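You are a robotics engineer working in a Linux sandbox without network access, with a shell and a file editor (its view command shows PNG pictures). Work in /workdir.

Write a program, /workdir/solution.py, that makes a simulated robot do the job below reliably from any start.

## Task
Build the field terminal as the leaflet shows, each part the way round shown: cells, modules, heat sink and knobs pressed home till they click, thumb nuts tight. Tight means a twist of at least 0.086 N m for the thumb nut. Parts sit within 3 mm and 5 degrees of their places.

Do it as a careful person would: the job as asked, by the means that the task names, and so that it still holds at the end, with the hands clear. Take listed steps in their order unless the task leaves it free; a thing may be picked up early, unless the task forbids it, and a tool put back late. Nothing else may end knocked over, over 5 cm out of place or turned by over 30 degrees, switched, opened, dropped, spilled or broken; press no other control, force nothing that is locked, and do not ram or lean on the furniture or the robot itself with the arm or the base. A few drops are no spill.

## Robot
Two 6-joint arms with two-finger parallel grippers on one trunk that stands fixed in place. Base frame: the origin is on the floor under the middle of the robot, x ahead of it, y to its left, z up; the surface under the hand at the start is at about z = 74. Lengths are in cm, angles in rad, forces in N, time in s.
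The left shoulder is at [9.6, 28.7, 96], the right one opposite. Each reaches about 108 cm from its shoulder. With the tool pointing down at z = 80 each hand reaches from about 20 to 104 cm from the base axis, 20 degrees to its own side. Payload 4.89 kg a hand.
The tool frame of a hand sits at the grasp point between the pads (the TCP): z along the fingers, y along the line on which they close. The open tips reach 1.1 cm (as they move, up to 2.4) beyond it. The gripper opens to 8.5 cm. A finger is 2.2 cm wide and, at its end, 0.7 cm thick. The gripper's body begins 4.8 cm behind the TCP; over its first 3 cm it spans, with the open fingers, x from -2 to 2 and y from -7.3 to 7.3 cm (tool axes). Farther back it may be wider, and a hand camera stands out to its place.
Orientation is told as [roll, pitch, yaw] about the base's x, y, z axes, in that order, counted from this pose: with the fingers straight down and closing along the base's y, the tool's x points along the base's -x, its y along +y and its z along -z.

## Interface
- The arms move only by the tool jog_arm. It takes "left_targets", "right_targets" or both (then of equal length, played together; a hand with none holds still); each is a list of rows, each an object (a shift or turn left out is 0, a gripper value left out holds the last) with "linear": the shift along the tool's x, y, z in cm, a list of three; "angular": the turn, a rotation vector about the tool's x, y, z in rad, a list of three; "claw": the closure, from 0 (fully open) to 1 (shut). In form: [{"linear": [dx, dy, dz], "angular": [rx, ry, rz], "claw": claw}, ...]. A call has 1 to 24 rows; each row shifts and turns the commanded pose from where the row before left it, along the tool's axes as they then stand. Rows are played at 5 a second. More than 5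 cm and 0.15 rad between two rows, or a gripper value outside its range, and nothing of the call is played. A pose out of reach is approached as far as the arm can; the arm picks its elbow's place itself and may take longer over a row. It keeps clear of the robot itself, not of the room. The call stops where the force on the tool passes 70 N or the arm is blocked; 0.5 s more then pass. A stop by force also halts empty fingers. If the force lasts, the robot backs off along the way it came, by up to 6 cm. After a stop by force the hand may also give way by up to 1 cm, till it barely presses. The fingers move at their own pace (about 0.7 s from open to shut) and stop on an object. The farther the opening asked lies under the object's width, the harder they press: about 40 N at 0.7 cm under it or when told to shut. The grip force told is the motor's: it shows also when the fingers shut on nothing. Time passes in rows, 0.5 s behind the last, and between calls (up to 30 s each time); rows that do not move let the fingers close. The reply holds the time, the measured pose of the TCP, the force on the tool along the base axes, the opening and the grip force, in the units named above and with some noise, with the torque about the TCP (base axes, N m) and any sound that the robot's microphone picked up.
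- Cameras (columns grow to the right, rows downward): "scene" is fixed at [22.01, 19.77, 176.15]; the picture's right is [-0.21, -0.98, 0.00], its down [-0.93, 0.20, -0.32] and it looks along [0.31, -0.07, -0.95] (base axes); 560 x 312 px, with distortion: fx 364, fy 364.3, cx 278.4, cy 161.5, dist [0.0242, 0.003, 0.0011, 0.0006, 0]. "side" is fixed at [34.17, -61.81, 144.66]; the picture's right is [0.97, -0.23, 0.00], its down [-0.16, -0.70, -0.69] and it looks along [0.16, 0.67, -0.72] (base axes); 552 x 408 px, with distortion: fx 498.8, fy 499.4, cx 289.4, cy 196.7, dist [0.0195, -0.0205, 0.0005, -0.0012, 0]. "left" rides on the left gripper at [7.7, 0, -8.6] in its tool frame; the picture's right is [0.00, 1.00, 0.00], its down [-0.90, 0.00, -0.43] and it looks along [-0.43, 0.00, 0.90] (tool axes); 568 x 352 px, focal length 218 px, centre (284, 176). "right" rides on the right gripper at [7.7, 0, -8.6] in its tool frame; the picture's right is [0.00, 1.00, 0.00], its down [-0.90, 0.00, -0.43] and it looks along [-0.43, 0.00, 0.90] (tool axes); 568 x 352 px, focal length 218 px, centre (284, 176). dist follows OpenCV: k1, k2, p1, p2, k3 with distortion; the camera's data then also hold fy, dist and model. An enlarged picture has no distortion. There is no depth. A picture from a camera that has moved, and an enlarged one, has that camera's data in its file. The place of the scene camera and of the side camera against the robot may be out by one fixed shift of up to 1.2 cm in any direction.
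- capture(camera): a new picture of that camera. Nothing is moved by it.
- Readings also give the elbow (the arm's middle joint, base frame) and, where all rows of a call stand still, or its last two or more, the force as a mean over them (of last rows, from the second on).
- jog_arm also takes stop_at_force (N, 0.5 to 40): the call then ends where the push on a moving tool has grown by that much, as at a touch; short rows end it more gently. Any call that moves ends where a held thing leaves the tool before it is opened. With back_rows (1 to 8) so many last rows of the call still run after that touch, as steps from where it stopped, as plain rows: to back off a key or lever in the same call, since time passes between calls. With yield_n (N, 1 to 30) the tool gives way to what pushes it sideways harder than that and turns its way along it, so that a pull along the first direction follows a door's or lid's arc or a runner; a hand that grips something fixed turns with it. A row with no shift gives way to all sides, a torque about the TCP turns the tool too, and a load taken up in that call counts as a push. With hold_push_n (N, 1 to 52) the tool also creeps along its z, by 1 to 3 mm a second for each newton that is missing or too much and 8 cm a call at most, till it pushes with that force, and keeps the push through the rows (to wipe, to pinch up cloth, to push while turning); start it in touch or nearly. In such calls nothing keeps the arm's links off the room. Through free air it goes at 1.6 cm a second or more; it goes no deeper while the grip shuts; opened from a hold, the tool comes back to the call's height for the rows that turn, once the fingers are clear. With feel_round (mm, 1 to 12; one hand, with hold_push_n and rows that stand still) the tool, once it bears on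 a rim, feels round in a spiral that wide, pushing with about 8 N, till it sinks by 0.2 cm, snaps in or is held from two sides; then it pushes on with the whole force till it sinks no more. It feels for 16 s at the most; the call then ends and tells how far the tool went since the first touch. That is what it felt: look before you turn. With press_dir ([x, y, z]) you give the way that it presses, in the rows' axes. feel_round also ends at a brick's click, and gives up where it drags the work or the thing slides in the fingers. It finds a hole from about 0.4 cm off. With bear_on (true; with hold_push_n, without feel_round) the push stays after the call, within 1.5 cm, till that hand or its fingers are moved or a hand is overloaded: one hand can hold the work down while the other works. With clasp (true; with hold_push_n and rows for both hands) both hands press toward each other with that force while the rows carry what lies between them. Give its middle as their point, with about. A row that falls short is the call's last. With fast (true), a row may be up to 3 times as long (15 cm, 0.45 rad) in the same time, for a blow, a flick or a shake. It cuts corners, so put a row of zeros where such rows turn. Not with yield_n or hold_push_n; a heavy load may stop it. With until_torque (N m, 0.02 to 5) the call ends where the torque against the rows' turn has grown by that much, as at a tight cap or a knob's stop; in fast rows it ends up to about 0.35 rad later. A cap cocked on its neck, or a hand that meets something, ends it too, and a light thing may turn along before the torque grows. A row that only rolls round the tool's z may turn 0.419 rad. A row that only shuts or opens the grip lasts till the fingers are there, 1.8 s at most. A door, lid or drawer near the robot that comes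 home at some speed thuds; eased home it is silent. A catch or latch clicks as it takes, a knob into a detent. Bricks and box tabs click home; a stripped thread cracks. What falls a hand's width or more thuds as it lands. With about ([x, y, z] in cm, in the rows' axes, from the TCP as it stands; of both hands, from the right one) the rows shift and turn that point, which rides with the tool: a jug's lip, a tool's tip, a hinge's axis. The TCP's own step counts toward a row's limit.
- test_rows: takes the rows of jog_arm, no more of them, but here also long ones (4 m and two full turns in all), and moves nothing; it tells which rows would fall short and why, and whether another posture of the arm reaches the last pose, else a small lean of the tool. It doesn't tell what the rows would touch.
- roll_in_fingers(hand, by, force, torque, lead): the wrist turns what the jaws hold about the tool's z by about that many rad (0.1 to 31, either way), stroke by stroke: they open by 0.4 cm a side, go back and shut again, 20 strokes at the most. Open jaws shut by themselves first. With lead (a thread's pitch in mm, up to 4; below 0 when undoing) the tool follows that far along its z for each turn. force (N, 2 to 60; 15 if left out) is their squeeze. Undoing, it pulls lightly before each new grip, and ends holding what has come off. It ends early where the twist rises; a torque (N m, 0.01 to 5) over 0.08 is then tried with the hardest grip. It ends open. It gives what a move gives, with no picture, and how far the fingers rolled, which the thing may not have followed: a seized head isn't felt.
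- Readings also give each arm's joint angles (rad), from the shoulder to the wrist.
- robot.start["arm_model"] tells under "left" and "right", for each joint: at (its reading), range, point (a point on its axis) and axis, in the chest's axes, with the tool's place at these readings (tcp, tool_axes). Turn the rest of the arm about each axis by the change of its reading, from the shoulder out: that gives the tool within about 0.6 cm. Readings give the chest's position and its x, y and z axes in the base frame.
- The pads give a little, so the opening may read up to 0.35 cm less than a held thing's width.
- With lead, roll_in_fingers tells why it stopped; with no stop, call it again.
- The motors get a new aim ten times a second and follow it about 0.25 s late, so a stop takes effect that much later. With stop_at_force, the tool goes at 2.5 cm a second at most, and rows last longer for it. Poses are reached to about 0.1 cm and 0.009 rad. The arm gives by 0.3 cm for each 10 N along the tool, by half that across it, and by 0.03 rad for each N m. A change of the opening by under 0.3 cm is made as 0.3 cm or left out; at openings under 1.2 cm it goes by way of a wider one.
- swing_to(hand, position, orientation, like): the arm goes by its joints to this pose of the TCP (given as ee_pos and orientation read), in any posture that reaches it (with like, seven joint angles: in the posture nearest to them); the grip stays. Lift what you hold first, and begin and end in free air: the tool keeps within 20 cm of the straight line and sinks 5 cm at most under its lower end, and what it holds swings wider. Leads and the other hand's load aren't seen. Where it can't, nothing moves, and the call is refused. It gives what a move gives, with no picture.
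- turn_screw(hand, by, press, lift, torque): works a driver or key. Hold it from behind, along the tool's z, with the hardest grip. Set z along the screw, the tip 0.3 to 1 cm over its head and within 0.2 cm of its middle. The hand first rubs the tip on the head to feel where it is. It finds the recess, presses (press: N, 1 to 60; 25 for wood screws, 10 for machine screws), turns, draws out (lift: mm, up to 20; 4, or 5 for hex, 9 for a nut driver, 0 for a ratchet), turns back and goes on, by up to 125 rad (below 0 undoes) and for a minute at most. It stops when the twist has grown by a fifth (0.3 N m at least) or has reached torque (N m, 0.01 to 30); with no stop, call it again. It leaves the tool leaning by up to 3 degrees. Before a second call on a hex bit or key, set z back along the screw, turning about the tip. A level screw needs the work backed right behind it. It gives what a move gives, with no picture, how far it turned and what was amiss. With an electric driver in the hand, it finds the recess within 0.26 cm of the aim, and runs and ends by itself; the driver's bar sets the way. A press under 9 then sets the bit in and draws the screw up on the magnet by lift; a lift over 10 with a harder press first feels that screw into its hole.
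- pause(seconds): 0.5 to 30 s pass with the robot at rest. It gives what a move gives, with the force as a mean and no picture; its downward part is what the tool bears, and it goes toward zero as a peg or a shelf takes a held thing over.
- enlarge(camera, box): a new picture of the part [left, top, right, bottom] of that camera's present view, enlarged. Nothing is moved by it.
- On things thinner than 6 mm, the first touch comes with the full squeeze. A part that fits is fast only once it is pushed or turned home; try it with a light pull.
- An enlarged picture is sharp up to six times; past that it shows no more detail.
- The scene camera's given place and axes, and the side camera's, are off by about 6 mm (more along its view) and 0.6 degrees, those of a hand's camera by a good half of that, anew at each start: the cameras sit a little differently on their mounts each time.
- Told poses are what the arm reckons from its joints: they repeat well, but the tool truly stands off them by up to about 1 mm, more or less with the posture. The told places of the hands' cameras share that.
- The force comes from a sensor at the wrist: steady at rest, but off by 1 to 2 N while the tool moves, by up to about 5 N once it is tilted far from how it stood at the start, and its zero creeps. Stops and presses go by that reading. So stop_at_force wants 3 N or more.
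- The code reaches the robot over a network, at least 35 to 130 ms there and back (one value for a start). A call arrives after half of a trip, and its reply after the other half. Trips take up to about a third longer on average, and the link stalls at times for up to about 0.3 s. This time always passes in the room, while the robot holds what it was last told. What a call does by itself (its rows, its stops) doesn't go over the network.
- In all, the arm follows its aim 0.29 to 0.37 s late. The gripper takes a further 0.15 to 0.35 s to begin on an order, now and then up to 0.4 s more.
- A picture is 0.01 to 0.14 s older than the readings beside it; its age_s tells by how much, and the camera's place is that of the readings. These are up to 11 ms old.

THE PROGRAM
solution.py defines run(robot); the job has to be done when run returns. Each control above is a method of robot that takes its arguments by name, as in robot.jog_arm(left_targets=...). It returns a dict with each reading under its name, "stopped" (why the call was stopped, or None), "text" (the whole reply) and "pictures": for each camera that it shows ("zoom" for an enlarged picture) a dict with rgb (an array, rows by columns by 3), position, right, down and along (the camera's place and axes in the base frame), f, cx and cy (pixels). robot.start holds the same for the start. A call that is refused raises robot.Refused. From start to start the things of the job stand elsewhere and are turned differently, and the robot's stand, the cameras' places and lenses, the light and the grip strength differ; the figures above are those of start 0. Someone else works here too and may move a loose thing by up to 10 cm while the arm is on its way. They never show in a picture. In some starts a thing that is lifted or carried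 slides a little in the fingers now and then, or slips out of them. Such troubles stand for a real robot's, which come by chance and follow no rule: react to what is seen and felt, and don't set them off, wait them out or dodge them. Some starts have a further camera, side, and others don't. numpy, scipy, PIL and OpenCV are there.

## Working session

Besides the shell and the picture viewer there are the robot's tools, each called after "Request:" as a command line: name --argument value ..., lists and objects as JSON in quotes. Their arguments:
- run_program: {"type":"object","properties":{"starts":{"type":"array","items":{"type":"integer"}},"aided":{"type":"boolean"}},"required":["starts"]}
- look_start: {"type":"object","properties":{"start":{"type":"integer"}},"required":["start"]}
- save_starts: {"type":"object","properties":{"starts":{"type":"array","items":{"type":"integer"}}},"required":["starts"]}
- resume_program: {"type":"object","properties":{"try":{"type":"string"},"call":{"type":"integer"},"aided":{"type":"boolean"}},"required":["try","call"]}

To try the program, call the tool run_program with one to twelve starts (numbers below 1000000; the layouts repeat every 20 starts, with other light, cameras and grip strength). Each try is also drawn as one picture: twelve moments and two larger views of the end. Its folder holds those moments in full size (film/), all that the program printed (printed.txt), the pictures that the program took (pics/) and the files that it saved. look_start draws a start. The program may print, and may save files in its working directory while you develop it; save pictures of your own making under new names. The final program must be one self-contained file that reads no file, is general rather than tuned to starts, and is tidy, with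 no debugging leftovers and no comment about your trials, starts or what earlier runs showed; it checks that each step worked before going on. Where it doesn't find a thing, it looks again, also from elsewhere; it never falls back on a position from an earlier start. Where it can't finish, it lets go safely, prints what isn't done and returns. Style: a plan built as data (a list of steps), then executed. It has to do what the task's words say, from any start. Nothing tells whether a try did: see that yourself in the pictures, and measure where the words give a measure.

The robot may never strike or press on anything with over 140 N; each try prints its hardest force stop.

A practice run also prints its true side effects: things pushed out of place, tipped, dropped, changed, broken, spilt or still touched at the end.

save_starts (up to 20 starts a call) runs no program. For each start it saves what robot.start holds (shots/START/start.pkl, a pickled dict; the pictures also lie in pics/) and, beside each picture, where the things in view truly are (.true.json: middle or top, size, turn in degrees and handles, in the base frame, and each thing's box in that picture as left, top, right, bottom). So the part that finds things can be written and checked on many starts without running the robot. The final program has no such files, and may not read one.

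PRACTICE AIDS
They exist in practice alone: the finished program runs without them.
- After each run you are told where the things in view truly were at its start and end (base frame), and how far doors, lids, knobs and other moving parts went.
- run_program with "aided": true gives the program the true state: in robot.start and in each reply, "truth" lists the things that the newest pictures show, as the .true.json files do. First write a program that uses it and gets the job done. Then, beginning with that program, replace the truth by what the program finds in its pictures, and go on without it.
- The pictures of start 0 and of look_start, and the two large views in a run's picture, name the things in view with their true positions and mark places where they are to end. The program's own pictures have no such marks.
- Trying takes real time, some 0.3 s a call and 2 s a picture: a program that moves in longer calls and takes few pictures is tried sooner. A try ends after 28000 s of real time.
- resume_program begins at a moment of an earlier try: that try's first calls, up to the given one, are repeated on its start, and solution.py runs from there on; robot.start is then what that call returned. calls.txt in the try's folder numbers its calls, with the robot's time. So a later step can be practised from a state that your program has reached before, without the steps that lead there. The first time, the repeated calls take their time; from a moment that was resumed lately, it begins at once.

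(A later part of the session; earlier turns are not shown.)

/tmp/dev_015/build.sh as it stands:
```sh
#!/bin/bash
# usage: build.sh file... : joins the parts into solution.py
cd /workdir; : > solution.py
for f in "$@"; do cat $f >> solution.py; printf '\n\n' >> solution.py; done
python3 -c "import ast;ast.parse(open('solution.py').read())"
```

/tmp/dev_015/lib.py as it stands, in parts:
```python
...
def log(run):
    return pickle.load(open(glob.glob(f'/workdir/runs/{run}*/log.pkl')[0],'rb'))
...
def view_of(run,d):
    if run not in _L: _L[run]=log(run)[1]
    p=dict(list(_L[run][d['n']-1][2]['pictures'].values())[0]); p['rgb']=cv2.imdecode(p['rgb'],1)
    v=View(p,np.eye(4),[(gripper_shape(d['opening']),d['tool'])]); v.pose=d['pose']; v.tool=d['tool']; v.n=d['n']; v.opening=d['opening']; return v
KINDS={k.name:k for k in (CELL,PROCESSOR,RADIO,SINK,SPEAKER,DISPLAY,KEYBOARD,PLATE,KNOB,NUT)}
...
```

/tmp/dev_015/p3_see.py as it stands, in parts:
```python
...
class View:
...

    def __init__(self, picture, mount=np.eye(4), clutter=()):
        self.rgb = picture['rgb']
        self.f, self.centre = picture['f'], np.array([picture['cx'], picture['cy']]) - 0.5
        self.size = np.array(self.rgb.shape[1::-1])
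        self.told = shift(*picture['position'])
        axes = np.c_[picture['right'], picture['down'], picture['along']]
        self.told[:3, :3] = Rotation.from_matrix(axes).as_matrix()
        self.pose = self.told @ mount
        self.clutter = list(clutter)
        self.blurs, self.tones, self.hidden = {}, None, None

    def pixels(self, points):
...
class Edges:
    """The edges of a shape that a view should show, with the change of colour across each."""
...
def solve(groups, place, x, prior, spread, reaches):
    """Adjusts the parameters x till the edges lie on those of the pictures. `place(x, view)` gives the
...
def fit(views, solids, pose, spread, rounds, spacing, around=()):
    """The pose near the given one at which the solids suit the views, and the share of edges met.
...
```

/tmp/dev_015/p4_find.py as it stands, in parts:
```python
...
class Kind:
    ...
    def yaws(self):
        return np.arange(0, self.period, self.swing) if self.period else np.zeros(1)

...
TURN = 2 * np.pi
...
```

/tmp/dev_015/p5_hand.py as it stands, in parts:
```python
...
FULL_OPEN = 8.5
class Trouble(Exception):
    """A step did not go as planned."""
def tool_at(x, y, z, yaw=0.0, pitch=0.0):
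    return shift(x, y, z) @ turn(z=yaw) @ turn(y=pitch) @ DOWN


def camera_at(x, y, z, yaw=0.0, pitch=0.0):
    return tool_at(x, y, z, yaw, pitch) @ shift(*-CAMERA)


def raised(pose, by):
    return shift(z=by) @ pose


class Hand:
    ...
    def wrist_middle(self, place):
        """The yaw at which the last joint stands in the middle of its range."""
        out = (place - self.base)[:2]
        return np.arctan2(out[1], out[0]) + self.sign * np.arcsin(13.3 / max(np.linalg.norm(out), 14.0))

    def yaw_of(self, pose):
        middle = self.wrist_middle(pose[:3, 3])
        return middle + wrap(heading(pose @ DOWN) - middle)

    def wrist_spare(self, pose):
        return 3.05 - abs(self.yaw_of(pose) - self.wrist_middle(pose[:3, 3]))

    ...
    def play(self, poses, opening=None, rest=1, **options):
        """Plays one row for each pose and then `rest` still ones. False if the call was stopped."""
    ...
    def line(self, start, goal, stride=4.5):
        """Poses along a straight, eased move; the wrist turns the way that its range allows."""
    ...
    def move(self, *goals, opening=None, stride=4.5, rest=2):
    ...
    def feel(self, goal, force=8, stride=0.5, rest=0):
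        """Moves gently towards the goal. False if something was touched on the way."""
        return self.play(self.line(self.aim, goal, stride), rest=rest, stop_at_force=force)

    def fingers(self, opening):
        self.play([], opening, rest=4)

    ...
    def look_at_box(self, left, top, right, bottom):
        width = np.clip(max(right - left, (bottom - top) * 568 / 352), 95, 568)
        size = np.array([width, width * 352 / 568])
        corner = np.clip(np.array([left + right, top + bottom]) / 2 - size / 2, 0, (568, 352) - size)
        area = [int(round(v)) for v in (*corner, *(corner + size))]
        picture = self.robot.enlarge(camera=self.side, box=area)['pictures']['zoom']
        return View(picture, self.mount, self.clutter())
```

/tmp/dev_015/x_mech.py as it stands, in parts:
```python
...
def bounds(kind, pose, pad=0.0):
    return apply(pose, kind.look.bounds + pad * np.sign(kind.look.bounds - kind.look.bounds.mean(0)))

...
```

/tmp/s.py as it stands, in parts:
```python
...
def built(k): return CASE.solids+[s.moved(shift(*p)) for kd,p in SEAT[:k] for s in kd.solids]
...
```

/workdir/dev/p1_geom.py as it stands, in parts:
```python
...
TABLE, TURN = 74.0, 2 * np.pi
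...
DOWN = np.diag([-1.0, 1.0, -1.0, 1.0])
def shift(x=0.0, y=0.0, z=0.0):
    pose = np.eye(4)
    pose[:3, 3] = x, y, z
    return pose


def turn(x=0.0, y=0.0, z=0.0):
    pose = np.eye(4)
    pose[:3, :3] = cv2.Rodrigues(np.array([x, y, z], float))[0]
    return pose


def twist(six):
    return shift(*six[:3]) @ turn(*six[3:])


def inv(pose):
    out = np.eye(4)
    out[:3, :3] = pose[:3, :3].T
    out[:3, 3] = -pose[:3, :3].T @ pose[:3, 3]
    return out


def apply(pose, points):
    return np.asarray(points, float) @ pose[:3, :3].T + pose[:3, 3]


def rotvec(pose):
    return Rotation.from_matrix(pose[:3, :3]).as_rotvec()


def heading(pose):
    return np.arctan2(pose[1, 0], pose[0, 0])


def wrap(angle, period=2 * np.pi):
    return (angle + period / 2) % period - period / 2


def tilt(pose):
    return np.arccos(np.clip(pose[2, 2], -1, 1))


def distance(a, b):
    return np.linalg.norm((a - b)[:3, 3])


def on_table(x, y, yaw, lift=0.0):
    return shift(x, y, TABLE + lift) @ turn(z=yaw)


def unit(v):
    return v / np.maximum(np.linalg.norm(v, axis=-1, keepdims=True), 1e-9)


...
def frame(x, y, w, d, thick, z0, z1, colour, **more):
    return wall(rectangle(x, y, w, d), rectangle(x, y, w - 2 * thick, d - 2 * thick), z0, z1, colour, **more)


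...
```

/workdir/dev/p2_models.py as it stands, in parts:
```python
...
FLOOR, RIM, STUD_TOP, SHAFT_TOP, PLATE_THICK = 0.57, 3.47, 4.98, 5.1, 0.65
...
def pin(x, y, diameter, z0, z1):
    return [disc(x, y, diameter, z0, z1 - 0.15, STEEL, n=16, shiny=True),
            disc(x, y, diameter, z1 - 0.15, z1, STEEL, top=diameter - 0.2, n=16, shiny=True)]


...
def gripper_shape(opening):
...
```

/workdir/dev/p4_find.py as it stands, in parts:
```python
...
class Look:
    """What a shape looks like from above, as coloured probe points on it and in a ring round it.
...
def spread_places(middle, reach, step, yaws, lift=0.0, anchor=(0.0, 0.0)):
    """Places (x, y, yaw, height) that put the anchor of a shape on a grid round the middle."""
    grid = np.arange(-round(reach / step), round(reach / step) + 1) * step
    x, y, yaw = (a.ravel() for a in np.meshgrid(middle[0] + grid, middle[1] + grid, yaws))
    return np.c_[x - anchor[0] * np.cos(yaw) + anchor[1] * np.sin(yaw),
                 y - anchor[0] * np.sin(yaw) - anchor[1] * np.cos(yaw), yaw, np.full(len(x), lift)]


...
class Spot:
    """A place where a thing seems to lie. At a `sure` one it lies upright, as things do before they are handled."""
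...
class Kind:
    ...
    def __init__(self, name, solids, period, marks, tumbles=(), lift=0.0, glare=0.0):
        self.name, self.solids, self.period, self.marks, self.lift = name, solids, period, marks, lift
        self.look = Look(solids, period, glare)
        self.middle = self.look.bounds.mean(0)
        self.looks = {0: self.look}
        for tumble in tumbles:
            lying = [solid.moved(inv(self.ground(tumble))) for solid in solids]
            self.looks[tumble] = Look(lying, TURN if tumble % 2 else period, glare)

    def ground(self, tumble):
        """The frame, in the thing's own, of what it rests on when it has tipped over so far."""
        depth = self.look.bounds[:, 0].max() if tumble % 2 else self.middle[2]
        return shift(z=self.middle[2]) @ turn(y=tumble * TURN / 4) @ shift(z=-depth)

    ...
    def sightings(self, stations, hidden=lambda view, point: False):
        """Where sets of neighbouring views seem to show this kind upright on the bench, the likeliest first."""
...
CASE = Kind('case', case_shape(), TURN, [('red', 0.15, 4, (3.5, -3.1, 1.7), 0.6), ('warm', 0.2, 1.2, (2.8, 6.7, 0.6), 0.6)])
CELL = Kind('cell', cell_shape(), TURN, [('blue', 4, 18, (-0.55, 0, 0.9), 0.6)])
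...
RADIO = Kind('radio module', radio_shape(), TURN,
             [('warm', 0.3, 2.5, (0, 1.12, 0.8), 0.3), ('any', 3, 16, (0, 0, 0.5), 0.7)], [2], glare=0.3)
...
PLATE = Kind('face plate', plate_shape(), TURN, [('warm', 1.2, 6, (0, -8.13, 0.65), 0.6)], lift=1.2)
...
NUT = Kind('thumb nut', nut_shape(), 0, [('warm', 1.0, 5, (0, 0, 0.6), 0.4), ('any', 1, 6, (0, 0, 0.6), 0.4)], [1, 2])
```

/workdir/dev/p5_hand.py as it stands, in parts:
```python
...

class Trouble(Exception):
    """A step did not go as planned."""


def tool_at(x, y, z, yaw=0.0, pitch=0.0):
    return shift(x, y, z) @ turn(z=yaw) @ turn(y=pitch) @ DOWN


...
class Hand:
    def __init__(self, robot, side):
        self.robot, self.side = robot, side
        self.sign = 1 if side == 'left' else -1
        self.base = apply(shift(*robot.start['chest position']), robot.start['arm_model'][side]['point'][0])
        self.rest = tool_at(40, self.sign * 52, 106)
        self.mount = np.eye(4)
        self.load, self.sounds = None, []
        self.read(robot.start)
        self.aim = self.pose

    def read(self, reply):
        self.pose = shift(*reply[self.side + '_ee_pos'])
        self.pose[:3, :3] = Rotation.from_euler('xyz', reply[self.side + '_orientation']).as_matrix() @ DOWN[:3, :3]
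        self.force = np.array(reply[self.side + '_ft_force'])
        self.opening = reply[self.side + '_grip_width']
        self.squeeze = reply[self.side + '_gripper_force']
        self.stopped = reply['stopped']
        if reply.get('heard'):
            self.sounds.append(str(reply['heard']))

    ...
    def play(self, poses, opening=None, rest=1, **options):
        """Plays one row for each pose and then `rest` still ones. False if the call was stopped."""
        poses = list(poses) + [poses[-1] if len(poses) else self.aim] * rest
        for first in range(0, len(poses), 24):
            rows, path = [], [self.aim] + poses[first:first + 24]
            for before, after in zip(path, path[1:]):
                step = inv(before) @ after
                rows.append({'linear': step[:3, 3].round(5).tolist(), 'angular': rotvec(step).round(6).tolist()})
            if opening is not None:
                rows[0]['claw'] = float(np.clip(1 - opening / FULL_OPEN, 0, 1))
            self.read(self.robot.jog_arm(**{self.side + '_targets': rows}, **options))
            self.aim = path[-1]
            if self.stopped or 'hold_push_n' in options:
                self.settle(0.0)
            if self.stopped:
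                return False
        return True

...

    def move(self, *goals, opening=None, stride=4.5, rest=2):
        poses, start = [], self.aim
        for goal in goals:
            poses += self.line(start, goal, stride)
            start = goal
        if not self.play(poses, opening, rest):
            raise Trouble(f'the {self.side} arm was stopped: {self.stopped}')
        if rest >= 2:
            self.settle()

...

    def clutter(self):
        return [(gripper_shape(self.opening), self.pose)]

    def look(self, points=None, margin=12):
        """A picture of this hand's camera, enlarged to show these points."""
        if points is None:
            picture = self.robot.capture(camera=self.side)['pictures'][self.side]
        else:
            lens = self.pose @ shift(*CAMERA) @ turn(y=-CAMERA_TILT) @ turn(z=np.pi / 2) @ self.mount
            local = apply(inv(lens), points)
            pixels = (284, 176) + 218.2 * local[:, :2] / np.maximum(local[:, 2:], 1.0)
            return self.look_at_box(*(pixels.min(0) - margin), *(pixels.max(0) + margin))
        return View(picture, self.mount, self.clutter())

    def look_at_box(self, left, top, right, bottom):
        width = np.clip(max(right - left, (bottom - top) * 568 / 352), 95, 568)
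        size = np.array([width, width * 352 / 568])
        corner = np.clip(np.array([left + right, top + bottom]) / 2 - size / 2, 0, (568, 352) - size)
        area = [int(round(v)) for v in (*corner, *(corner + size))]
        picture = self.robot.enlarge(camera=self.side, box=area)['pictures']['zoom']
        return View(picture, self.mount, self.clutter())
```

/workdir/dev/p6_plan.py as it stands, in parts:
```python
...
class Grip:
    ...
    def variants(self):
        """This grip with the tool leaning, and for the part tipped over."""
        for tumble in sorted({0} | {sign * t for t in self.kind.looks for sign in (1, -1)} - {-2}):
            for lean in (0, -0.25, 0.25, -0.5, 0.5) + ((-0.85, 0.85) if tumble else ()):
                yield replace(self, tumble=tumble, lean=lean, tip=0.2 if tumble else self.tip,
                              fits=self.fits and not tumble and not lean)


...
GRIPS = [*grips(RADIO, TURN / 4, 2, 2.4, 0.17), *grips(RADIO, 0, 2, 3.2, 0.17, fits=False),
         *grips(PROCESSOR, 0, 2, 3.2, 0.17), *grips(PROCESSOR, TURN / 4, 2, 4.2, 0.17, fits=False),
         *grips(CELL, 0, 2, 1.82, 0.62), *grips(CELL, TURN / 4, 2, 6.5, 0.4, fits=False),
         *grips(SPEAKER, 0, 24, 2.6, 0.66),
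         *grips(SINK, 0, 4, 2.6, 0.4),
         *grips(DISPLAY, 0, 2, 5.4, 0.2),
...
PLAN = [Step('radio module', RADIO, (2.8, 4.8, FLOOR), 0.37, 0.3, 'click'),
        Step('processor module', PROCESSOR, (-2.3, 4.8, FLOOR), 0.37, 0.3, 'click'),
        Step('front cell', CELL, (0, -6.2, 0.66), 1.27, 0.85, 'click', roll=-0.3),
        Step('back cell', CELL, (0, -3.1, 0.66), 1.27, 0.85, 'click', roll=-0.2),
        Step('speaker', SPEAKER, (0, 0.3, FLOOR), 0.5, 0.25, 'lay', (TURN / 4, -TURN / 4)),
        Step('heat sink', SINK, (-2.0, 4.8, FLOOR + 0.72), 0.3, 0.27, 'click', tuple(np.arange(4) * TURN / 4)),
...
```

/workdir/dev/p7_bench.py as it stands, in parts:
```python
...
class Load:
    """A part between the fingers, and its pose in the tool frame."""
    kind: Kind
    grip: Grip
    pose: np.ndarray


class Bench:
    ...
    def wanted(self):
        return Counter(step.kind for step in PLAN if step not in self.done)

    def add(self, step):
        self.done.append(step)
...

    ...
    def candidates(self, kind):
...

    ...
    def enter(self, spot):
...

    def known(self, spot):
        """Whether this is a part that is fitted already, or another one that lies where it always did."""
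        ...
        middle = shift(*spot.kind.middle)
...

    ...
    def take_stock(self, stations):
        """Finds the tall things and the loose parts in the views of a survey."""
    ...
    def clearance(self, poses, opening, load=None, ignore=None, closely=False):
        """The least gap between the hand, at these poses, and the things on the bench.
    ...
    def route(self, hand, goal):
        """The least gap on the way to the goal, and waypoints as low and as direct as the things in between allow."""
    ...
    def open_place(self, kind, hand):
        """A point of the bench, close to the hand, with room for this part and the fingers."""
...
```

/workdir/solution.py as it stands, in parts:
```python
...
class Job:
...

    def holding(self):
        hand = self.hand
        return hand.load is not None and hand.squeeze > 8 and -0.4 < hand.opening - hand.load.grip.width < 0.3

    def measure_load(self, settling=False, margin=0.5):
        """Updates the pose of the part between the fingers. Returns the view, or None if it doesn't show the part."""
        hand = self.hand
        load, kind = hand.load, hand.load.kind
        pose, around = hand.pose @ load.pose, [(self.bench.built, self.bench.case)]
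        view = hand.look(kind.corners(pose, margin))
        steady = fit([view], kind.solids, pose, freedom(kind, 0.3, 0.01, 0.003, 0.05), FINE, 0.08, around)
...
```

```bash
cd /workdir && python3 - <<'E'
p='dev/p3_see.py'; s=open(p).read()
s=s.replace('''        self.pose = self.told @ mount
        self.clutter = list(clutter)
        self.blurs, self.tones, self.hidden = {}, None, None
''','''        self.mount, self.clutter = mount, list(clutter)
        self.blurs, self.tones, self.hidden = {}, None, None

    @property
    def pose(self):
        return self.told @ self.mount
''')
s=s.replace('def __init__(self, picture, mount=np.eye(4), clutter=()):','def __init__(self, picture, mount, clutter):')
open(p,'w').write(s)
p='dev/lib.py'; s=open(p).read(); s=s.replace("v.pose=d['pose']; v.tool","v.mount=inv(v.told)@d['pose']; v.tool"); open(p,'w').write(s)

p='dev/p5_hand.py'; s=open(p).read()
s=s.replace('''class Trouble(Exception):
    """A step did not go as planned."""
''','''class Trouble(Exception):
    """Something did not go as planned, and may be tried again."""


class Stuck(Exception):
    """The work can't go on."""
''')
s=s.replace('''    def __init__(self, robot, side):
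        self.robot, self.side = robot, side
''','''    def __init__(self, robot, side, sounds):
        self.robot, self.side, self.sounds = robot, side, sounds
''')
s=s.replace("        self.load, self.sounds = None, []\n","        self.load, self.bumped = None, False\n")
s=s.replace('''    def read(self, reply):''','''    def call(self, control, **arguments):
        try:
            return getattr(self.robot, control)(**arguments)
        except self.robot.Refused as refusal:
            raise Trouble(f'{control} was refused: {refusal}') from refusal

    def read(self, reply):''')
s=s.replace("self.read(self.robot.jog_arm(**{self.side + '_targets': rows}, **options))","self.read(self.call('jog_arm', **{self.side + '_targets': rows}, **options))")
s=s.replace("self.robot.capture(camera=self.side)","self.call('capture', camera=self.side)").replace("self.robot.enlarge(camera=self.side, box=area)","self.call('enlarge', camera=self.side, box=area)")
s=s.replace('''    def move(self, *goals, opening=None, stride=4.5, rest=2):''','''    def move(self, *goals, opening=None, stride=4.5, rest=2, **options):''')
s=s.replace('''        if not self.play(poses, opening, rest):
            raise''','''        if not self.play(poses, opening, rest, **options):
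            self.bumped = self.bumped or 'left the tool' not in self.stopped
            raise''')
s=s.replace('''    def clutter(self):
        return [(gripper_shape(self.opening), self.pose)]
''','''    def holding(self):
        return self.load is not None and self.squeeze > 8 and -0.45 < self.opening - self.load.grip.width < 0.35

    def part(self):
        """Where the held part is."""
        return self.pose @ self.load.pose

    def clutter(self):
        return [(gripper_shape(self.opening), self.pose)]
''')
s=s.replace('''    def look(self, points=None, margin=12):''','''    def look(self, points=None, margin=12):''')
open(p,'w').write(s)
E
cat > dev/p8_job.py <<'E'
# ----------------------------------------------------------------------------
# The work
# ----------------------------------------------------------------------------

STATIONS = [(38, -28), (58, -28), (78, -28), (78, 5), (58, 5), (38, 5), (38, 38), (58, 38), (78, 38)]
CARRY = TABLE + 6.5
COARSE, FINE = ((0.6, 0.4), (0.25, 0.15, 0.1, 0.06)), ((0.3, 0.2), (0.15, 0.1, 0.06))
NUDGES = [(0, 0), (0, 0)] + [(r * np.cos(a), r * np.sin(a)) for r in (0.09, 0.18) for a in np.arange(4) * TURN / 4 + 9 * r]
TIGHT = 0.15
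CONFIRMED, URGENT = 2.0, 3.0


def freedom(kind, slide, sink, tip, spin):
    """How far a part's pose may be off, without the turns that leave its look the same."""
    return np.array([slide, slide, sink, 0 if kind is CELL else tip, tip, spin if kind.period else 0])


def best_fit(fits):
    return max(fits, key=lambda result: result[1])


class Job:
    def __init__(self, robot):
        self.bench, self.sounds = Bench(), []
        self.hands = self.left, self.right = Hand(robot, 'left', self.sounds), Hand(robot, 'right', self.sounds)
        self.hand = self.right

    # Getting about

    def go(self, goal, opening=None):
        """Travels to the goal: gently with a load, and by feel where there is little room."""
        hand = self.hand
        gap, points = self.bench.route(hand, goal)
        guard = {'stop_at_force': 15} if gap < 0.6 or hand.bumped else {}
        hand.move(*points, opening=opening, stride=2.2 if hand.load else 4.5, **guard)

    def use(self, hand):
        if hand is not self.hand:
            self.go(self.hand.rest)
            self.hand = hand

    def lift(self):
        """Straight up, till the fingers and their load are above the case."""
        hand = self.hand
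        lowest = apply(hand.aim, list(product((-1.1, 1.1), (0,), (2.6,))))[:, 2].min()
        if hand.load:
            lowest = min(lowest, hand.load.kind.corners(hand.aim @ hand.load.pose)[:, 2].min())
        if lowest < CARRY - 0.1:
            hand.move(raised(hand.aim, CARRY - lowest), stride=1.5)

    def hover(self, x, y, dx, dy):
        """Takes the camera high above the bench, this far aside of a place that it is to see."""
        pitch = 0.06 - np.arctan2(max(x - 69, 0), 42)
        self.go(camera_at(max(min(x, 69) + dx, 33), y + dy, TABLE + 42, 0, pitch))

    def lookout(self, tool, opening):
        """A pose over the given one from which the camera looks down on the part."""
        poses = [raised(tool @ shift(x=-aside), rise) for aside in (6, 3, 0) for rise in (9, 12, 15)]
        poses = [pose for pose in poses if self.hand.reaches(pose)] or [raised(tool, 8)]
        return max(poses, key=lambda pose: min(self.bench.clearance([pose], opening), 1.5))

    # Looking

    def prepare(self):
        self.left.move(self.left.rest)
        for _ in range(2):
            stations = self.photograph()
            for sighting in CASE.sightings(stations)[:2]:
                self.bench.case = sighting.pose
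                if self.calibrate(self.left) and self.calibrate(self.right):
                    self.bench.take_stock(stations)
                    note_stock(self.bench)
                    return
        raise Stuck('the case is not to be seen')

    def photograph(self):
        """Three neighbouring views of each part of the bench."""
        stations = []
        for x, y in STATIONS:
            self.use(self.left if y > 20 else self.right)
            stations.append([])
            for dx, dy in ((0, 0), (-4, 2), (-2, -3.4)):
                self.hover(x, y, dx, dy)
                stations[-1].append(self.hand.look_at_box(114, 0, 454, 211))
        return stations

    def calibrate(self, hand):
        """Finds how the hand's camera sits on its mount, from views all round the case."""
        bench = self.bench
        self.use(hand)
        for _ in range(2):
            views = []
            middle = bench.case[:3, 3] + (0, 0, 2)
            for yaw, pitch in ((-2.36, 0), (-0.79, 0), (-0.79, -0.45), (0.79, -0.45), (0.79, 0), (2.36, 0)):
                yaw, slant = yaw + hand.wrist_middle(middle), 0.15 - pitch
                sight = np.array([np.cos(yaw) * np.sin(slant), np.sin(yaw) * np.sin(slant), -np.cos(slant)])
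                self.go(camera_at(*(middle - 23 * sight), yaw, pitch))
                views.append(hand.look(CASE.corners(bench.case, 0.5), 0))
            x = start = np.r_[np.zeros(6), bench.case[:2, 3], heading(bench.case)]
            spread = np.array([0.5] * 3 + [0.01] * 3 + [2, 2, 0.2])
            for reaches in ((1.2, 0.8, 0.5), (0.3, 0.2, 0.1, 0.06)):
                groups = [Edges(view, CASE.solids, on_table(*x[6:]), 0.3) for view in views]
                x, share = solve(groups, lambda x, view: inv(view.told @ twist(x[:6])) @ on_table(*x[6:]),
                                 x, start, spread, reaches)
                hand.mount[:] = twist(x[:6])
            note('calibrated', hand.side, x, share)
            if share > 0.72:
                bench.case = on_table(*x[6:])
                return True
            hand.mount[:] = np.eye(4)
            self.search_case()
        return False

    def search_case(self):
        """Looks for the case round the place where it stood."""
        bench, look = self.bench, Look(self.bench.built, TURN, 0.2)
        self.hover(*bench.case[:2, 3], -6, 0)
        view = self.case_view(12)
        score, place = look.search([view], spread_places(bench.case[:2, 3], 11, look.step, look.yaws[::2]))
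        note('searched case', score, place)
        bench.case = on_table(*place)

    def case_view(self, pad=0.0):
        hand = self.hand
        view = hand.look(apply(self.bench.case, CASE.look.bounds + np.sign(CASE.look.bounds) * (pad, pad, 0)), 0)
        if hand.load:
            view.clutter.append((hand.load.kind.solids, hand.part()))
        return view

    def measure_case(self, views, around=()):
        """Updates the case's pose. False if the views don't show it where it was."""
        bench = self.bench
        level = on_table(*bench.case[:2, 3], heading(bench.case))
        pose, share = fit(views, bench.built, level, (1, 1, 0.15, 0.003, 0.003, 0.1), ((1.0, 0.6),) + FINE, 0.2, around)
        note('  case', six(inv(bench.case) @ pose), share)
        if share > 0.55:
            bench.case = pose
        return share > 0.55

    def confirm(self, spot):
        """Looks closely at the part or, failing that, at its like nearby. Returns the spot and the view."""
        hand, kind = self.hand, spot.kind
        nearby = [seen for seen in kind.sightings([[hand.look()]], self.bench.hidden)
                  if seen.score > 0.55 and distance(seen.pose, spot.pose) < 12 and not self.bench.known(seen)]
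        nearby.sort(key=lambda seen: 0.3 * (distance(seen.pose, spot.pose) > 3) - seen.score)
        note('  nearby', [(round(float(s.score), 2), *s.pose[:2, 3].round(1).tolist()) for s in nearby[:4]])
        for seen in nearby[:2] + [spot]:
            view = hand.look(kind.corners(seen.pose, 1.2))
            if kind.period:
                guess = seen.pose @ turn(z=kind.period * round(wrap(heading(spot.pose) - heading(seen.pose)) / kind.period))
            else:
                guess = shift(*seen.pose[:3, 3])
            guesses = [guess] + ([guess @ shift(y=2.3) @ turn(z=np.pi)] if kind is RADIO else [])
            pose, share = best_fit(fit([view], kind.solids, g, freedom(kind, 1, 0, 0, 0.2), COARSE, 0.1) for g in guesses)
            note('  close look', six(inv(spot.pose) @ pose), share)
            if share > 0.68:
                return Spot(kind, pose, CONFIRMED, sure=True), view
        return None, None

    def views_of(self, site, points):
        views = []
        for dx, dy in ((0, 0), (-12, 9), (-12, -9)):
            self.hover(*site[:2], dx, dy)
            views.append(self.hand.look(points))
        return views

    def fit_anyhow(self, views, spot):
        """The spot that suits the views best when the part may also be tilted or lie the other way round."""
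        kind, spread = spot.kind, freedom(spot.kind, 0.8, 0.8, 0.3, 0.3)
        middle = shift(*kind.middle)
        centre = shift(*apply(spot.pose, kind.middle))
        twins = [spot.pose] + ([centre @ turn(z=np.pi) @ inv(centre) @ spot.pose] if kind.period or abs(spot.pose[2, 2]) < 0.7 else [])
        leans = [np.zeros(3)] + [0.35 * sign * np.eye(3)[axis] for axis in (0, 1) for sign in (1, -1) if spread[3 + axis]]
        pose, share = best_fit(fit(views, kind.solids, twin @ middle @ turn(*lean) @ inv(middle), spread, COARSE,
                                   0.08 + 0.02 * kind.look.radius, self.bench.scene()) for twin in twins for lean in leans)
        return Spot(kind, pose, share)

    def search(self, kind, site):
        """Looks from three sides for a part that may lie anyhow near the site. Returns its spot, if it is there."""
        bench = self.bench
        if self.hand.sign * site[1] < -14:
            self.use(self.left if self.hand is self.right else self.right)
        site = np.r_[site[:2], TABLE + 2]
        views = self.views_of(site, site + (8 + kind.look.radius) * np.array(list(product((-1, 1), (-1, 1), (0,)))))
        if distance(shift(*site), bench.case) < 16:
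            self.measure_case(views)
        strays = [spot for spot in kind.strays(views, site, 9) if spot.score > 0.3 and not bench.known(spot)]
        fits = [(self.fit_anyhow(views, spot), spot) for spot in strays[:8]]
        for f, s in fits: note('   stray', s.score, s.pose[:3, 3], f.score, f.pose[:3, 3], tilt(f.pose))
        fits = [(found.score * spot.score ** 0.3, found) for found, spot in fits if found.score > 0.45 and not bench.known(found)]
        if not fits:
            return None
        likeliest = max(fits, key=lambda entry: entry[0])[1]
        views = self.views_of(site, kind.corners(likeliest.pose, 1.0))
        rivals = [spot for spot in strays if distance(spot.pose @ shift(*kind.middle), likeliest.pose @ shift(*kind.middle)) < 1.2]
        found = [self.fit_anyhow(views, spot) for spot in [likeliest] + rivals[:4]]
        for f in found: note('   closer', f.score, f.pose[:3, 3], tilt(f.pose), heading(f.pose))
        spot = max(found, key=lambda spot: spot.score - 0.01 * tilt(spot.pose))
        if spot.score < 0.55:
            return None
        if tilt(spot.pose) < 0.15 and abs(spot.pose[2, 3] - TABLE - kind.lift) < 0.3:
            return Spot(kind, on_table(*spot.pose[:2, 3], heading(spot.pose), kind.lift), URGENT, sure=True)
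        return replace(spot, score=URGENT)

    # Picking a part up

    def grasp_for(self, spot, barred):
        """The hand and grip that take this part best; a grip fit for the case is preferred."""
        choices = []
        for hand, grip in product(self.hands, chain(*(grip.variants() for grip in GRIPS if grip.kind is spot.kind))):
            tool, slope = spot.pose @ grip.pose(), tilt(spot.pose @ grip.ground())
            if grip in barred or slope > 0.8 or tilt(tool @ DOWN) > 0.95:
                continue
            if hand.sign * tool[1, 3] < -14 or not hand.reaches(raised(tool, 8)):
                continue
            poses = [spot.pose @ grip.pose(above) for above in (0, 1, 2, 5, 8)]
            gap = self.bench.clearance(poses, self.opening_for(spot, grip), ignore=spot, closely=not spot.sure)
            merit = min(gap, 1.2) + 0.03 * min(gap, 5) + 0.9 * (grip.fits and spot.sure) - 0.5 * abs(tool[2, 1])
            merit -= 0.3 * abs(wrap(grip.tumble * TURN / 4 + grip.lean)) + 0.3 * (hand.wrist_spare(tool) < 0.25) + 0.3 * slope
            merit += 0.02 * hand.wrist_spare(tool) + 0.003 * hand.sign * tool[1, 3] + 0.04 * (hand is self.hand)
            choices.append((merit, hand, grip, gap))
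        if not choices:
            raise Stuck(f'the {spot.kind.name} is out of reach')
        note('  grasp', *[(c[1].side, round(c[2].turn, 2), c[2].tumble, c[2].lean, round(c[3], 1)) for c in [max(choices, key=lambda c: c[0])]])
        return max(choices, key=lambda choice: choice[0])[1:3]

    @staticmethod
    def opening_for(spot, grip):
        return min(grip.width + (1.4 if spot.sure else 0.9), FULL_OPEN)

    def pick(self, kind):
        """Takes hold of a part of this kind, wherever it lies."""
        bench, barred, surveys = self.bench, [], 0
        for _ in range(24):
            if not bench.candidates(kind):
                if surveys == 2:
                    break
                surveys += 1
                bench.spots += [spot for spot in kind.sightings(self.photograph(), bench.hidden) if spot.score > 0.45][:4]
                bench.spots.append(Spot(kind, bench.case, 0.7))
                note_stock(bench)
            expected = bench.candidates(kind)[0]
            if (self.pick_upright if expected.sure else self.pick_stray)(expected, barred):
                return
        raise Stuck(f'no {kind.name} could be picked up')

    def pick_upright(self, expected, barred):
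        bench = self.bench
        hand, grip = self.grasp_for(expected, barred)
        opening = self.opening_for(expected, grip)
        self.use(hand)
        self.go(self.lookout(expected.pose @ grip.pose(), opening), opening)
        bench.spots.remove(expected)
        spot, view = self.confirm(expected)
        bench.enter(spot or replace(expected, score=URGENT, sure=False))
        if spot is None or distance(spot.pose, expected.pose) > 1.0 or abs(heading(inv(expected.pose) @ spot.pose)) > 0.2:
            barred.clear()
            return False
        return self.grasp(spot, grip, [view], barred)

    def pick_stray(self, expected, barred):
        bench = self.bench
        spot = self.search(expected.kind, expected.pose[:3, 3])
        bench.spots.remove(expected)
        if spot is None:
            if expected.score == URGENT:
                bench.spots = [other for other in bench.spots if other.sure or other.kind is not expected.kind]
            return False
        bench.enter(spot)
        if spot.sure:
            return False
        hand, grip = self.grasp_for(spot, barred)
        self.use(hand)
        return self.grasp(spot, grip, [], barred)

    def grasp(self, spot, grip, views, barred):
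        """Comes down round the part and, if it is still there, shuts the fingers on it."""
        hand, bench, kind = self.hand, self.bench, spot.kind
        opening, tool = self.opening_for(spot, grip), spot.pose @ grip.pose()
        self.go(spot.pose @ grip.pose(7), opening)
        if not (hand.feel(spot.pose @ grip.pose(1.5), rest=2) and hand.feel(raised(tool, (hand.aim - hand.pose)[2, 3]), rest=2)):
            note('  touched on the way down', (hand.pose - tool)[:3, 3])
            if spot.sure or distance(hand.pose, tool) > 0.35:
                barred += [variant for other in GRIPS if other.kind is kind and abs(wrap(other.turn - grip.turn)) < 0.4
                           for variant in other.variants() if (variant.tumble, variant.lean) == (grip.tumble, grip.lean)]
                self.lift()
                return False
            hand.move(raised(hand.aim, 0.1))
        view = hand.look(kind.corners(spot.pose, 0.5))
        slack = freedom(kind, 0.3, 0, 0, 0.05) if spot.sure else freedom(kind, 0.3, 0.3, 0.1, 0.1)
        pose, there = fit([view], kind.solids, spot.pose, slack, FINE, 0.1, bench.scene())
        if views:
            pose = fit(views + [view], kind.solids, spot.pose, freedom(kind, 1, 0.1, 0, 0.2), FINE[1:], 0.1)[0]
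        note('  at grasp', six(inv(spot.pose) @ pose), there, 'tool', (hand.pose - tool)[:3, 3])
        if there > (0.5 if spot.sure else 0.35):
            hand.fingers(max(grip.width - 1.0, 0.0))
            hand.load = Load(kind, grip, inv(hand.pose) @ pose, tries=2 if grip.fits and (spot.sure or kind.large) else 0)
            note('  shut', hand.opening, hand.squeeze, hand.force)
            if hand.holding():
                bench.spots.remove(spot)
                self.measure_load()
                return True
            hand.load = None
            hand.fingers(opening)
        self.lift()
        return False

    def measure_load(self, margin=0.7):
        """Updates the pose of the part between the fingers, in which it may have slid.
        Returns the view, or None if that doesn't show the part."""
        hand, kind, scene = self.hand, self.hand.load.kind, self.bench.scene()
        pose = hand.part()
        view = hand.look(kind.corners(pose, margin))

        def fitted(guess, *spread):
            return fit([view], kind.solids, guess, freedom(kind, *spread), FINE, 0.08, scene)

        found = fitted(pose, 0.3, 0.01, 0.003, 0.05)
        sunk = best_fit(fitted(raised(pose, -drop), 0.04, 0.2, 0.003, 0.02) for drop in (0, 0.3, 0.6, -0.3))
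        free = fit([view], kind.solids, sunk[0], freedom(kind, 0.4, 0.3, 0.1, 0.05), COARSE, 0.08, scene)
        note('  load', *[f'{six(inv(pose) @ f[0])[:3]}/{f[1]:.2f}' for f in (found, sunk, free)], six(inv(pose) @ free[0])[3:])
        if abs((sunk[0] - pose)[2, 3]) > 0.15 and sunk[1] > found[1] - 0.03:
            found = sunk
        if free[1] > found[1] + (-0.01 if kind.large else 0.08):
            found = free
        if found[1] < 0.5:
            return None
        hand.load.pose = inv(hand.pose) @ found[0]
        return view

    def put_down(self):
        """Sets the part down where there is room, as upright as the tool can hold it."""
        hand, bench = self.hand, self.bench
        load, kind = hand.load, hand.load.kind
        self.lift()
        place, up = bench.open_place(kind, hand), (DOWN @ load.pose)[:3, 2]
        pitch = np.clip(-np.arctan2(up[0], up[2]), -0.87, 0.87)
        tools = []
        for swing in (0, 1, -1, 2, -2, 3, -3, 4):
            tool = tool_at(0, 0, 0, hand.yaw_of(hand.aim) + swing * TURN / 8, pitch)
            corners = kind.corners(tool @ load.pose)
            tools.append(shift(*(place - np.r_[corners.mean(0)[:2], corners[:, 2].min()])) @ tool)
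        tool = max(tools, key=lambda tool: (hand.reaches(raised(tool, 7)) and hand.wrist_spare(tool) > 0.4,
                                            min(bench.clearance([tool], load.grip.width + 1.4), 2)))
        self.go(raised(tool, CARRY - TABLE))
        if hand.feel(raised(tool, 1.8)):
            hand.feel(raised(tool, -0.6), 5, 0.15)
        pose = hand.part()
        note('  put down', pose[:3, 3], tilt(pose), pitch)
        if hand.holding() and tilt(pose) < 0.2 and not kind.lift:
            bench.enter(Spot(kind, on_table(*pose[:2, 3], heading(pose)), URGENT, sure=True))
        else:
            bench.enter(Spot(kind, pose, URGENT))
        hand.load = None
        hand.fingers(min(load.grip.width + 1.4, FULL_OPEN))
        self.lift()

    def let_go(self):
        """Puts down whatever is held, or notes where it was lost, and takes the hand up."""
        hand = self.hand
        if hand.holding():
            self.put_down()
        elif hand.load:
            self.bench.enter(Spot(hand.load.kind, hand.part(), URGENT))
            hand.load = None
        self.lift()

    def fetch(self, step):
        """Ends holding the part in a grip with which it can be fitted."""
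        for _ in range(7):
            if self.hand.holding() and (self.hand.load.tries or self.in_guides(step)):
                return
            self.let_go()
            self.pick(step.kind)
        raise Stuck(f'the {step.name} could not be gripped well')

    # Fitting a part

    def misfit(self, step, pose):
        """How far a part is from its place: sideways, upward and by the angle."""
        kind, middle = step.kind, shift(*step.kind.middle)
        off = inv(self.bench.case @ shift(*step.seat) @ middle) @ pose @ middle
        slant = abs(np.arcsin(off[2, 0])) if kind is CELL else tilt(off)
        return np.hypot(*off[:2, 3]), off[2, 3], max(slant, abs(wrap(heading(off), kind.period)) if kind.period else 0)

    def in_guides(self, step):
        aside, above, angle = self.misfit(step, self.hand.part())
        return aside < 0.4 and above < step.inside and angle < 0.15

    def seat_for(self, step):
        """The part's pose in the case, turned about its own axis as suits the hand."""
        hand, bench, load = self.hand, self.bench, self.hand.load
        base = shift(*step.seat) @ shift(*step.kind.middle) @ turn(x=step.roll) @ shift(*-step.kind.middle)
        own = 0.0 if step.kind.period else heading(DOWN @ load.pose)

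        def merit(seat):
            tool = bench.case @ seat @ inv(load.pose)
            gap = bench.clearance([raised(tool, 6)], hand.opening)
            return min(gap, 1.5) + min(hand.wrist_spare(tool), 0.4) * 5 + 0.1 * hand.wrist_spare(tool)

        return max((base @ turn(z=own + angle) for angle in step.turns), key=merit)

    def approach(self, step):
        """Brings the part over its seat. Returns the seat, and a view each of the case and the seat from the way there."""
        hand, bench, load = self.hand, self.bench, self.hand.load
        self.lift()
        for _ in range(3):
            seat = self.seat_for(step)
            tool = bench.case @ seat @ inv(load.pose)
            self.go(self.lookout(raised(tool, CARRY - TABLE - step.seat[2] - 9), hand.opening))
            views = [self.case_view()]
            if self.measure_case(views):
                if step.pin:
                    views.append(hand.look(step.kind.corners(bench.case @ seat, 0.3)))
                self.go(raised(bench.case @ seat @ inv(load.pose), CARRY - TABLE - step.seat[2]))
                return seat, views
            self.search_case()
        raise Trouble('the case is not to be seen')

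    def pin_offset(self, step, views):
        """How far the pin that takes the part stands from where the case's pose puts it."""
        hand, bench = self.hand, self.bench
        solids = pin(*step.seat[:2], step.pin, step.seat[2] + 0.1, step.seat[2] + step.entry)
        around = [(PLATE.solids, bench.case @ shift(z=RIM + 0.05))]
        views[-1].clutter.append((step.kind.solids, hand.part()))
        pose, share = fit(views, solids, bench.case, (0.1, 0.1, 0.05, 0, 0, 0), ((0.15, 0.1), (0.08, 0.05)), 0.05, around)
        note('  pin', six(inv(bench.case) @ pose), share)
        return pose @ inv(bench.case) if share > 0.5 else np.eye(4)

    def align(self, goal):
        """Brings the part to this pose. The joints stick a little, so the hand comes in
        the same way each time and corrects its aim by what it missed the time before."""
        hand, load = self.hand, self.hand.load
        aim = goal @ inv(load.pose)
        side = 0.35 * unit(np.cross((0, 0, 1), aim[:3, 3] - hand.base))
        for gain in (1.0, 0.8, 0.7, 0.7, 0.7):
            above = raised(aim, 0.6)
            aside = shift(*side) @ above @ turn(0.015, 0.015, 0.015)
            if not hand.play(hand.line(hand.aim, aside, 1.0) + [aside, above, above, raised(aim, 0.3), aim], rest=2):
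                raise Trouble(f'the {hand.side} arm was stopped: {hand.stopped}')
            pose = hand.part()
            miss = (load.kind.corners(pose) - load.kind.corners(goal))[:, :2]
            if np.linalg.norm(miss, axis=1).max() < 0.04 + 0.002 * load.kind.look.radius:
                break
            aim = aim @ load.pose @ twist(gain * np.r_[(inv(pose) @ goal)[:3, 3], rotvec(inv(pose) @ goal)]) @ inv(load.pose)
        note('  align', (pose - goal)[:3, 3], rotvec(pose @ inv(goal)))

    def push(self, force):
        hand = self.hand
        hand.play([], rest=6, hold_push_n=force, press_dir=(-hand.aim[2, :3]).round(4).tolist())

    def back_out(self, step):
        hand = self.hand
        hand.move(raised(hand.aim, step.entry + 1.0 - self.misfit(step, hand.part())[1]), stride=0.5, rest=0)

    def insert(self, step):
        """Lowers the part into its guides."""
        hand, bench, load = self.hand, self.bench, self.hand.load
        load.tries -= 1
        seat, earlier = self.approach(step)
        for dx, dy in NUDGES:
            if not hand.feel(raised(bench.case @ seat @ inv(load.pose), step.entry + 1.6), rest=2):
                raise Trouble(f'the {step.name} was stopped on its way down: {hand.stopped}')
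            view = hand.holding() and self.measure_load(1.3 if step.pin else 0.7)
            if not view:
                load.tries = 0
                raise Trouble(f'the {step.name} is not in the fingers as it should be')
            if not self.measure_case([self.case_view()] + earlier[:1]):
                raise Trouble('the case is not where it was')
            target = shift(dx, dy) @ bench.case @ seat
            if step.pin:
                target = self.pin_offset(step, earlier[1:] + [view]) @ target
            earlier = []
            self.align(raised(target, step.entry + 0.3))
            hand.feel(raised(hand.aim, -step.entry - 0.6), 5, 0.12)
            note('  touch', (hand.part() - target)[:3, 3], hand.force)
            if hand.holding() and (step.finish == 'lay' or not self.in_guides(step)):
                self.push(8)
                note('  push', (hand.part() - target)[:3, 3], hand.force)
            if not hand.holding():
                raise Trouble(f'the {step.name} left the fingers')
            if self.in_guides(step) or self.clicked():
                return
            self.back_out(step)
        raise Trouble(f'the {step.name} does not go in')

    def clicked(self):
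        return any('snap' in sound or 'click' in sound for sound in self.sounds)

    def lay(self, step):
        self.release(0.4)

    def click(self, step):
        """Presses the part, harder and harder, till it is heard to click."""
        for force in (15, 25, 35, 45):
            if not self.clicked():
                self.push(force)
                note('  push', force, self.misfit(step, self.hand.part())[1], self.hand.force)
        if not self.clicked():
            self.back_out(step)
            raise Trouble(f'the {step.name} does not click')
        self.release(0.8 if step.pin else 0.4)

    def screw(self, step):
        """Runs the nut down its stud and makes sure that it stands up to the twist."""
        hand, bench, load = self.hand, self.bench, self.hand.load
        for _ in range(7):
            hand.read(hand.call('roll_in_fingers', hand=hand.side, by=25, force=15, torque=TIGHT, lead=0.8))
            hand.aim, stiff = hand.pose, hand.stopped
            if hand.opening < 1.0:
                raise Trouble(f'the {step.name} came off its stud')
            guess = shift(*hand.part()[:3, 3])
            pose, share = fit([hand.look(NUT.corners(guess, 1.0))], NUT.solids, guess, (0.5, 0.5, 0.1, 0, 0, 0),
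                              COARSE, 0.08, bench.scene())
            note('  rolled', stiff, six(inv(guess) @ pose), share, 'height', pose[2, 3] - TABLE, guess[2, 3] - TABLE)
            pose = pose if share > 0.5 else guess
            hand.move(tool_at(*pose[:2, 3], pose[2, 3] + load.grip.pose()[2, 3], hand.yaw_of(hand.pose)), stride=0.5)
            load.pose = inv(hand.pose) @ pose
            if stiff and self.resists():
                return self.release(0.8)
        raise Stuck(f'the {step.name} does not come tight')

    def resists(self):
        hand = self.hand
        if hand.yaw_of(hand.aim) - hand.wrist_middle(hand.aim[:3, 3]) < -2.4:
            hand.move(hand.aim @ turn(z=-1.0))
        hand.fingers(0.0)
        stopped = not hand.play([hand.aim @ turn(z=0.03 * k) for k in range(1, 17)], rest=0, until_torque=TIGHT)
        note('  twist', stopped, hand.opening)
        hand.fingers(hand.load.grip.width + 0.8)
        return stopped

    def release(self, gap):
        hand = self.hand
        width, hand.load = hand.load.grip.width, None
        hand.fingers(width + gap)
        hand.move(hand.aim @ shift(z=-2.5), stride=0.7, rest=0)
        self.lift()

    def inspect(self, step):
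        """Checks by sight that the part sits in its place."""
        hand, bench, kind = self.hand, self.bench, step.kind

        def in_place(pose, slack):
            return (np.abs(self.misfit(step, pose)) < slack * np.array([0.25, 0.25, 0.07])).all()

        self.go(self.lookout(raised(hand.aim, -9), hand.opening))
        self.measure_case([self.case_view()], [(kind.solids, bench.case @ shift(*step.seat))])
        seat = bench.case @ shift(*step.seat)
        pose, share = fit([hand.look(kind.corners(seat, 0.8))], kind.solids, seat, freedom(kind, 0.3, 0.1, 0.05, 0.05),
                          FINE, 0.08, bench.scene())
        note('  seated', six(inv(seat) @ pose), share)
        if share > 0.55 and in_place(pose, 1):
            return
        spot, felt = self.search(kind, seat[:3, 3]), step.finish != 'lay'
        if in_place(spot.pose, 2.5 if felt else 1) if spot else felt:
            return
        bench.enter(spot or Spot(kind, seat, URGENT))
        self.sounds.clear()
        raise Trouble(f'the {step.name} is not in its place')

    def do(self, step):
        self.sounds.clear()
        for _ in range(9):
            try:
                note('=====', step.name)
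                self.fetch(step)
                if not self.in_guides(step):
                    self.insert(step)
                {'lay': self.lay, 'click': self.click, 'screw': self.screw}[step.finish](step)
                self.inspect(step)
                return self.bench.add(step)
            except Trouble as trouble:
                note('TROUBLE', str(trouble))
        raise Stuck(f'the {step.name} could not be fitted')

    def withdraw(self):
        for _ in range(3):
            try:
                self.let_go()
                return self.go(self.hand.rest)
            except Trouble as trouble:
                print(f'While clearing the hands: {trouble}.')


def run(robot):
    job = Job(robot)
    try:
        job.prepare()
        for step in PLAN:
            job.do(step)
    except (Trouble, Stuck) as reason:
        print(f'Stopped: {reason}.')
    job.withdraw()
    left_over = [step.name for step in PLAN if step not in job.bench.done]
    print('Not done: ' + ', '.join(left_over) if left_over else 'The terminal is built.')
E
python3 - <<'E'
p='/workdir/dev/p7_bench.py'; s=open(p).read()
s=s.replace('''    """A part between the fingers, and its pose in the tool frame."""
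    kind: Kind
    grip: Grip
    pose: np.ndarray
''','''    """A part between the fingers, its pose in the tool frame, and how often it may yet be tried in this grip."""
    kind: Kind
    grip: Grip
    pose: np.ndarray
    tries: int
''')
open(p,'w').write(s)
p='/workdir/dev/p4_find.py'; s=open(p).read()
s=s.replace("self.middle = self.look.bounds.mean(0)\n","self.middle, self.large = self.look.bounds.mean(0), self.look.radius > 5\n")
open(p,'w').write(s)
E
cat > dev/x_rec.py <<'E'
import pickle, time, traceback
class Recorder:
    def __init__(self, robot):
        self.robot, self.start, self.Refused, self.log = robot, robot.start, robot.Refused, []
        self.n = 0; self.t = 0
    def __getattr__(self, name):
        def call(**k):
            r = getattr(self.robot, name)(**k); self.n += 1; self.t = r.get('time_s', self.t)
            s = dict(r); s['pictures'] = {c: {**p, 'rgb': cv2.imencode('.png', p['rgb'])[1]} for c, p in r.get('pictures', {}).items()}
            self.log.append((name, k, s))
            if r['stopped'] and not any(w in r['stopped'] for w in ('as far along','twist at the','torque grew')): note('   STOP', r['stopped'][:120])
            if r.get('heard'): note('   HEARD', r['heard'])
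            return r
        return call
    def save(self):
        s = {k: v for k, v in self.start.items() if k != 'pictures'}
        pickle.dump((s, self.log), open('log.pkl', 'wb'))
REC = None; OUT = open('notes.txt', 'w')
np.set_printoptions(precision=2, suppress=True, linewidth=200)
def note(*a):
    print(f'[{REC.n} {REC.t:.0f}s]' if REC else '', *[round(float(v), 2) if isinstance(v, (float, np.floating)) else v[:17] if isinstance(v, str) and ('as far along' in v or 'twist at' in v) else v for v in a], file=OUT, flush=True)
def six(p): return np.r_[p[:3, 3], rotvec(p)]
def note_stock(bench):
    for kind, n in bench.wanted().items(): note(kind.name, [(round(float(s.score), 2), *s.pose[:2, 3].round(1).tolist()) for s in bench.candidates(kind)[:n + 1]])
_run = run
def run(robot):
    global REC
    REC = Recorder(robot)
    try: _run(REC)
    except Exception: print(traceback.format_exc()[-900:])
    finally: REC.save()
E
cat > dev/x_drop.py <<'E'
# practice only: lets parts fall on purpose during a carry, and leaves the nuts loose
_move = Hand.move; DROPPED = set(); STEP = [None]; RNG = [None]
_do = Job.do
def do(self, step):
    STEP[0] = step; RNG[0] = RNG[0] or np.random.default_rng(int(abs(self.bench.case[0, 3]) * 1000))
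    try: _do(self, step)
    except Stuck as e:
        note('GAVE UP', str(e)); self.withdraw(); self.bench.done.append(step)
Job.do = do
_approach = Job.approach
def approach(self, step):
    rng, hand, bench = RNG[0], self.hand, self.bench
    if step.name not in DROPPED and rng.random() < DROP_RATE:
        DROPPED.add(step.name); self.lift()
        tool = bench.case @ self.seat_for(step) @ inv(hand.load.pose)
        goal = raised(shift(*rng.uniform(-3, 3, 2)) @ tool, CARRY - TABLE - step.seat[2] + 0.5)
        poses = hand.line(hand.aim, goal, 2.2); k = max(int(len(poses) * rng.uniform(0.35, 1.0)) - 2, 1)
        tip = rng.choice([0, 0, 0.4, 0.7]) * (not step.kind.large) * rng.choice([-1, 1])
        first = raised(poses[k - 1], 2 * abs(tip)) @ turn(y=tip)
        self.go(first)
        hand.play([shift(*(p - poses[k - 1])[:3, 3]) @ first for p in poses[k:k + 3]] or [first], hand.opening + 1.5, rest=3)
        note('DROPPED', hand.pose[:3, 3], tip)
        raise Trouble('dropped on purpose')
    return _approach(self, step)
Job.approach = approach
DROP_RATE = 0.6
def screw(self, step): self.release(0.8)
Job.screw = screw
_inspect = Job.inspect
Job.inspect = lambda self, step: None if step.finish == 'screw' else _inspect(self, step)
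E
dev/build.sh dev/p[1-8]_*.py dev/x_rec.py dev/x_drop.py; cat /tmp/t.py
```

```text
import sys,time; sys.path.insert(0,'/workdir/dev')
from lib import *
for f in sorted(glob.glob('/workdir/dev/p[5-8]_*.py')): exec(compile(open(f).read(),f,'exec'))
note=print
s,L=log('010_start6')
class R: start=s
for i in (8,15):
    D=pickle.load(open(f'/workdir/runs/014_start{i}/data.pkl','rb')); V=[unpack(d) for d in D.values()]; V=[V[k:k+3] for k in range(0,27,3)]
    j=Job(R); t=time.time(); j.bench.case=CASE.sightings(V)[0].pose; j.bench.take_stock(V); print(time.time()-t); j.note_stock()
    for st in PLAN[:4]+PLAN[-1:]:
        t=time.time(); sp=j.bench.candidates(st.kind)[0]; h,g=j.grasp_for(sp,[]); j.hand=h; P=j.lookout(sp.pose@g.pose(),4); r=j.bench.route(h,P); print([p[:3,3].round().tolist() for p in r],j.bench.open_place(st.kind,P[:3,3]),round(time.time()-t,1))
```

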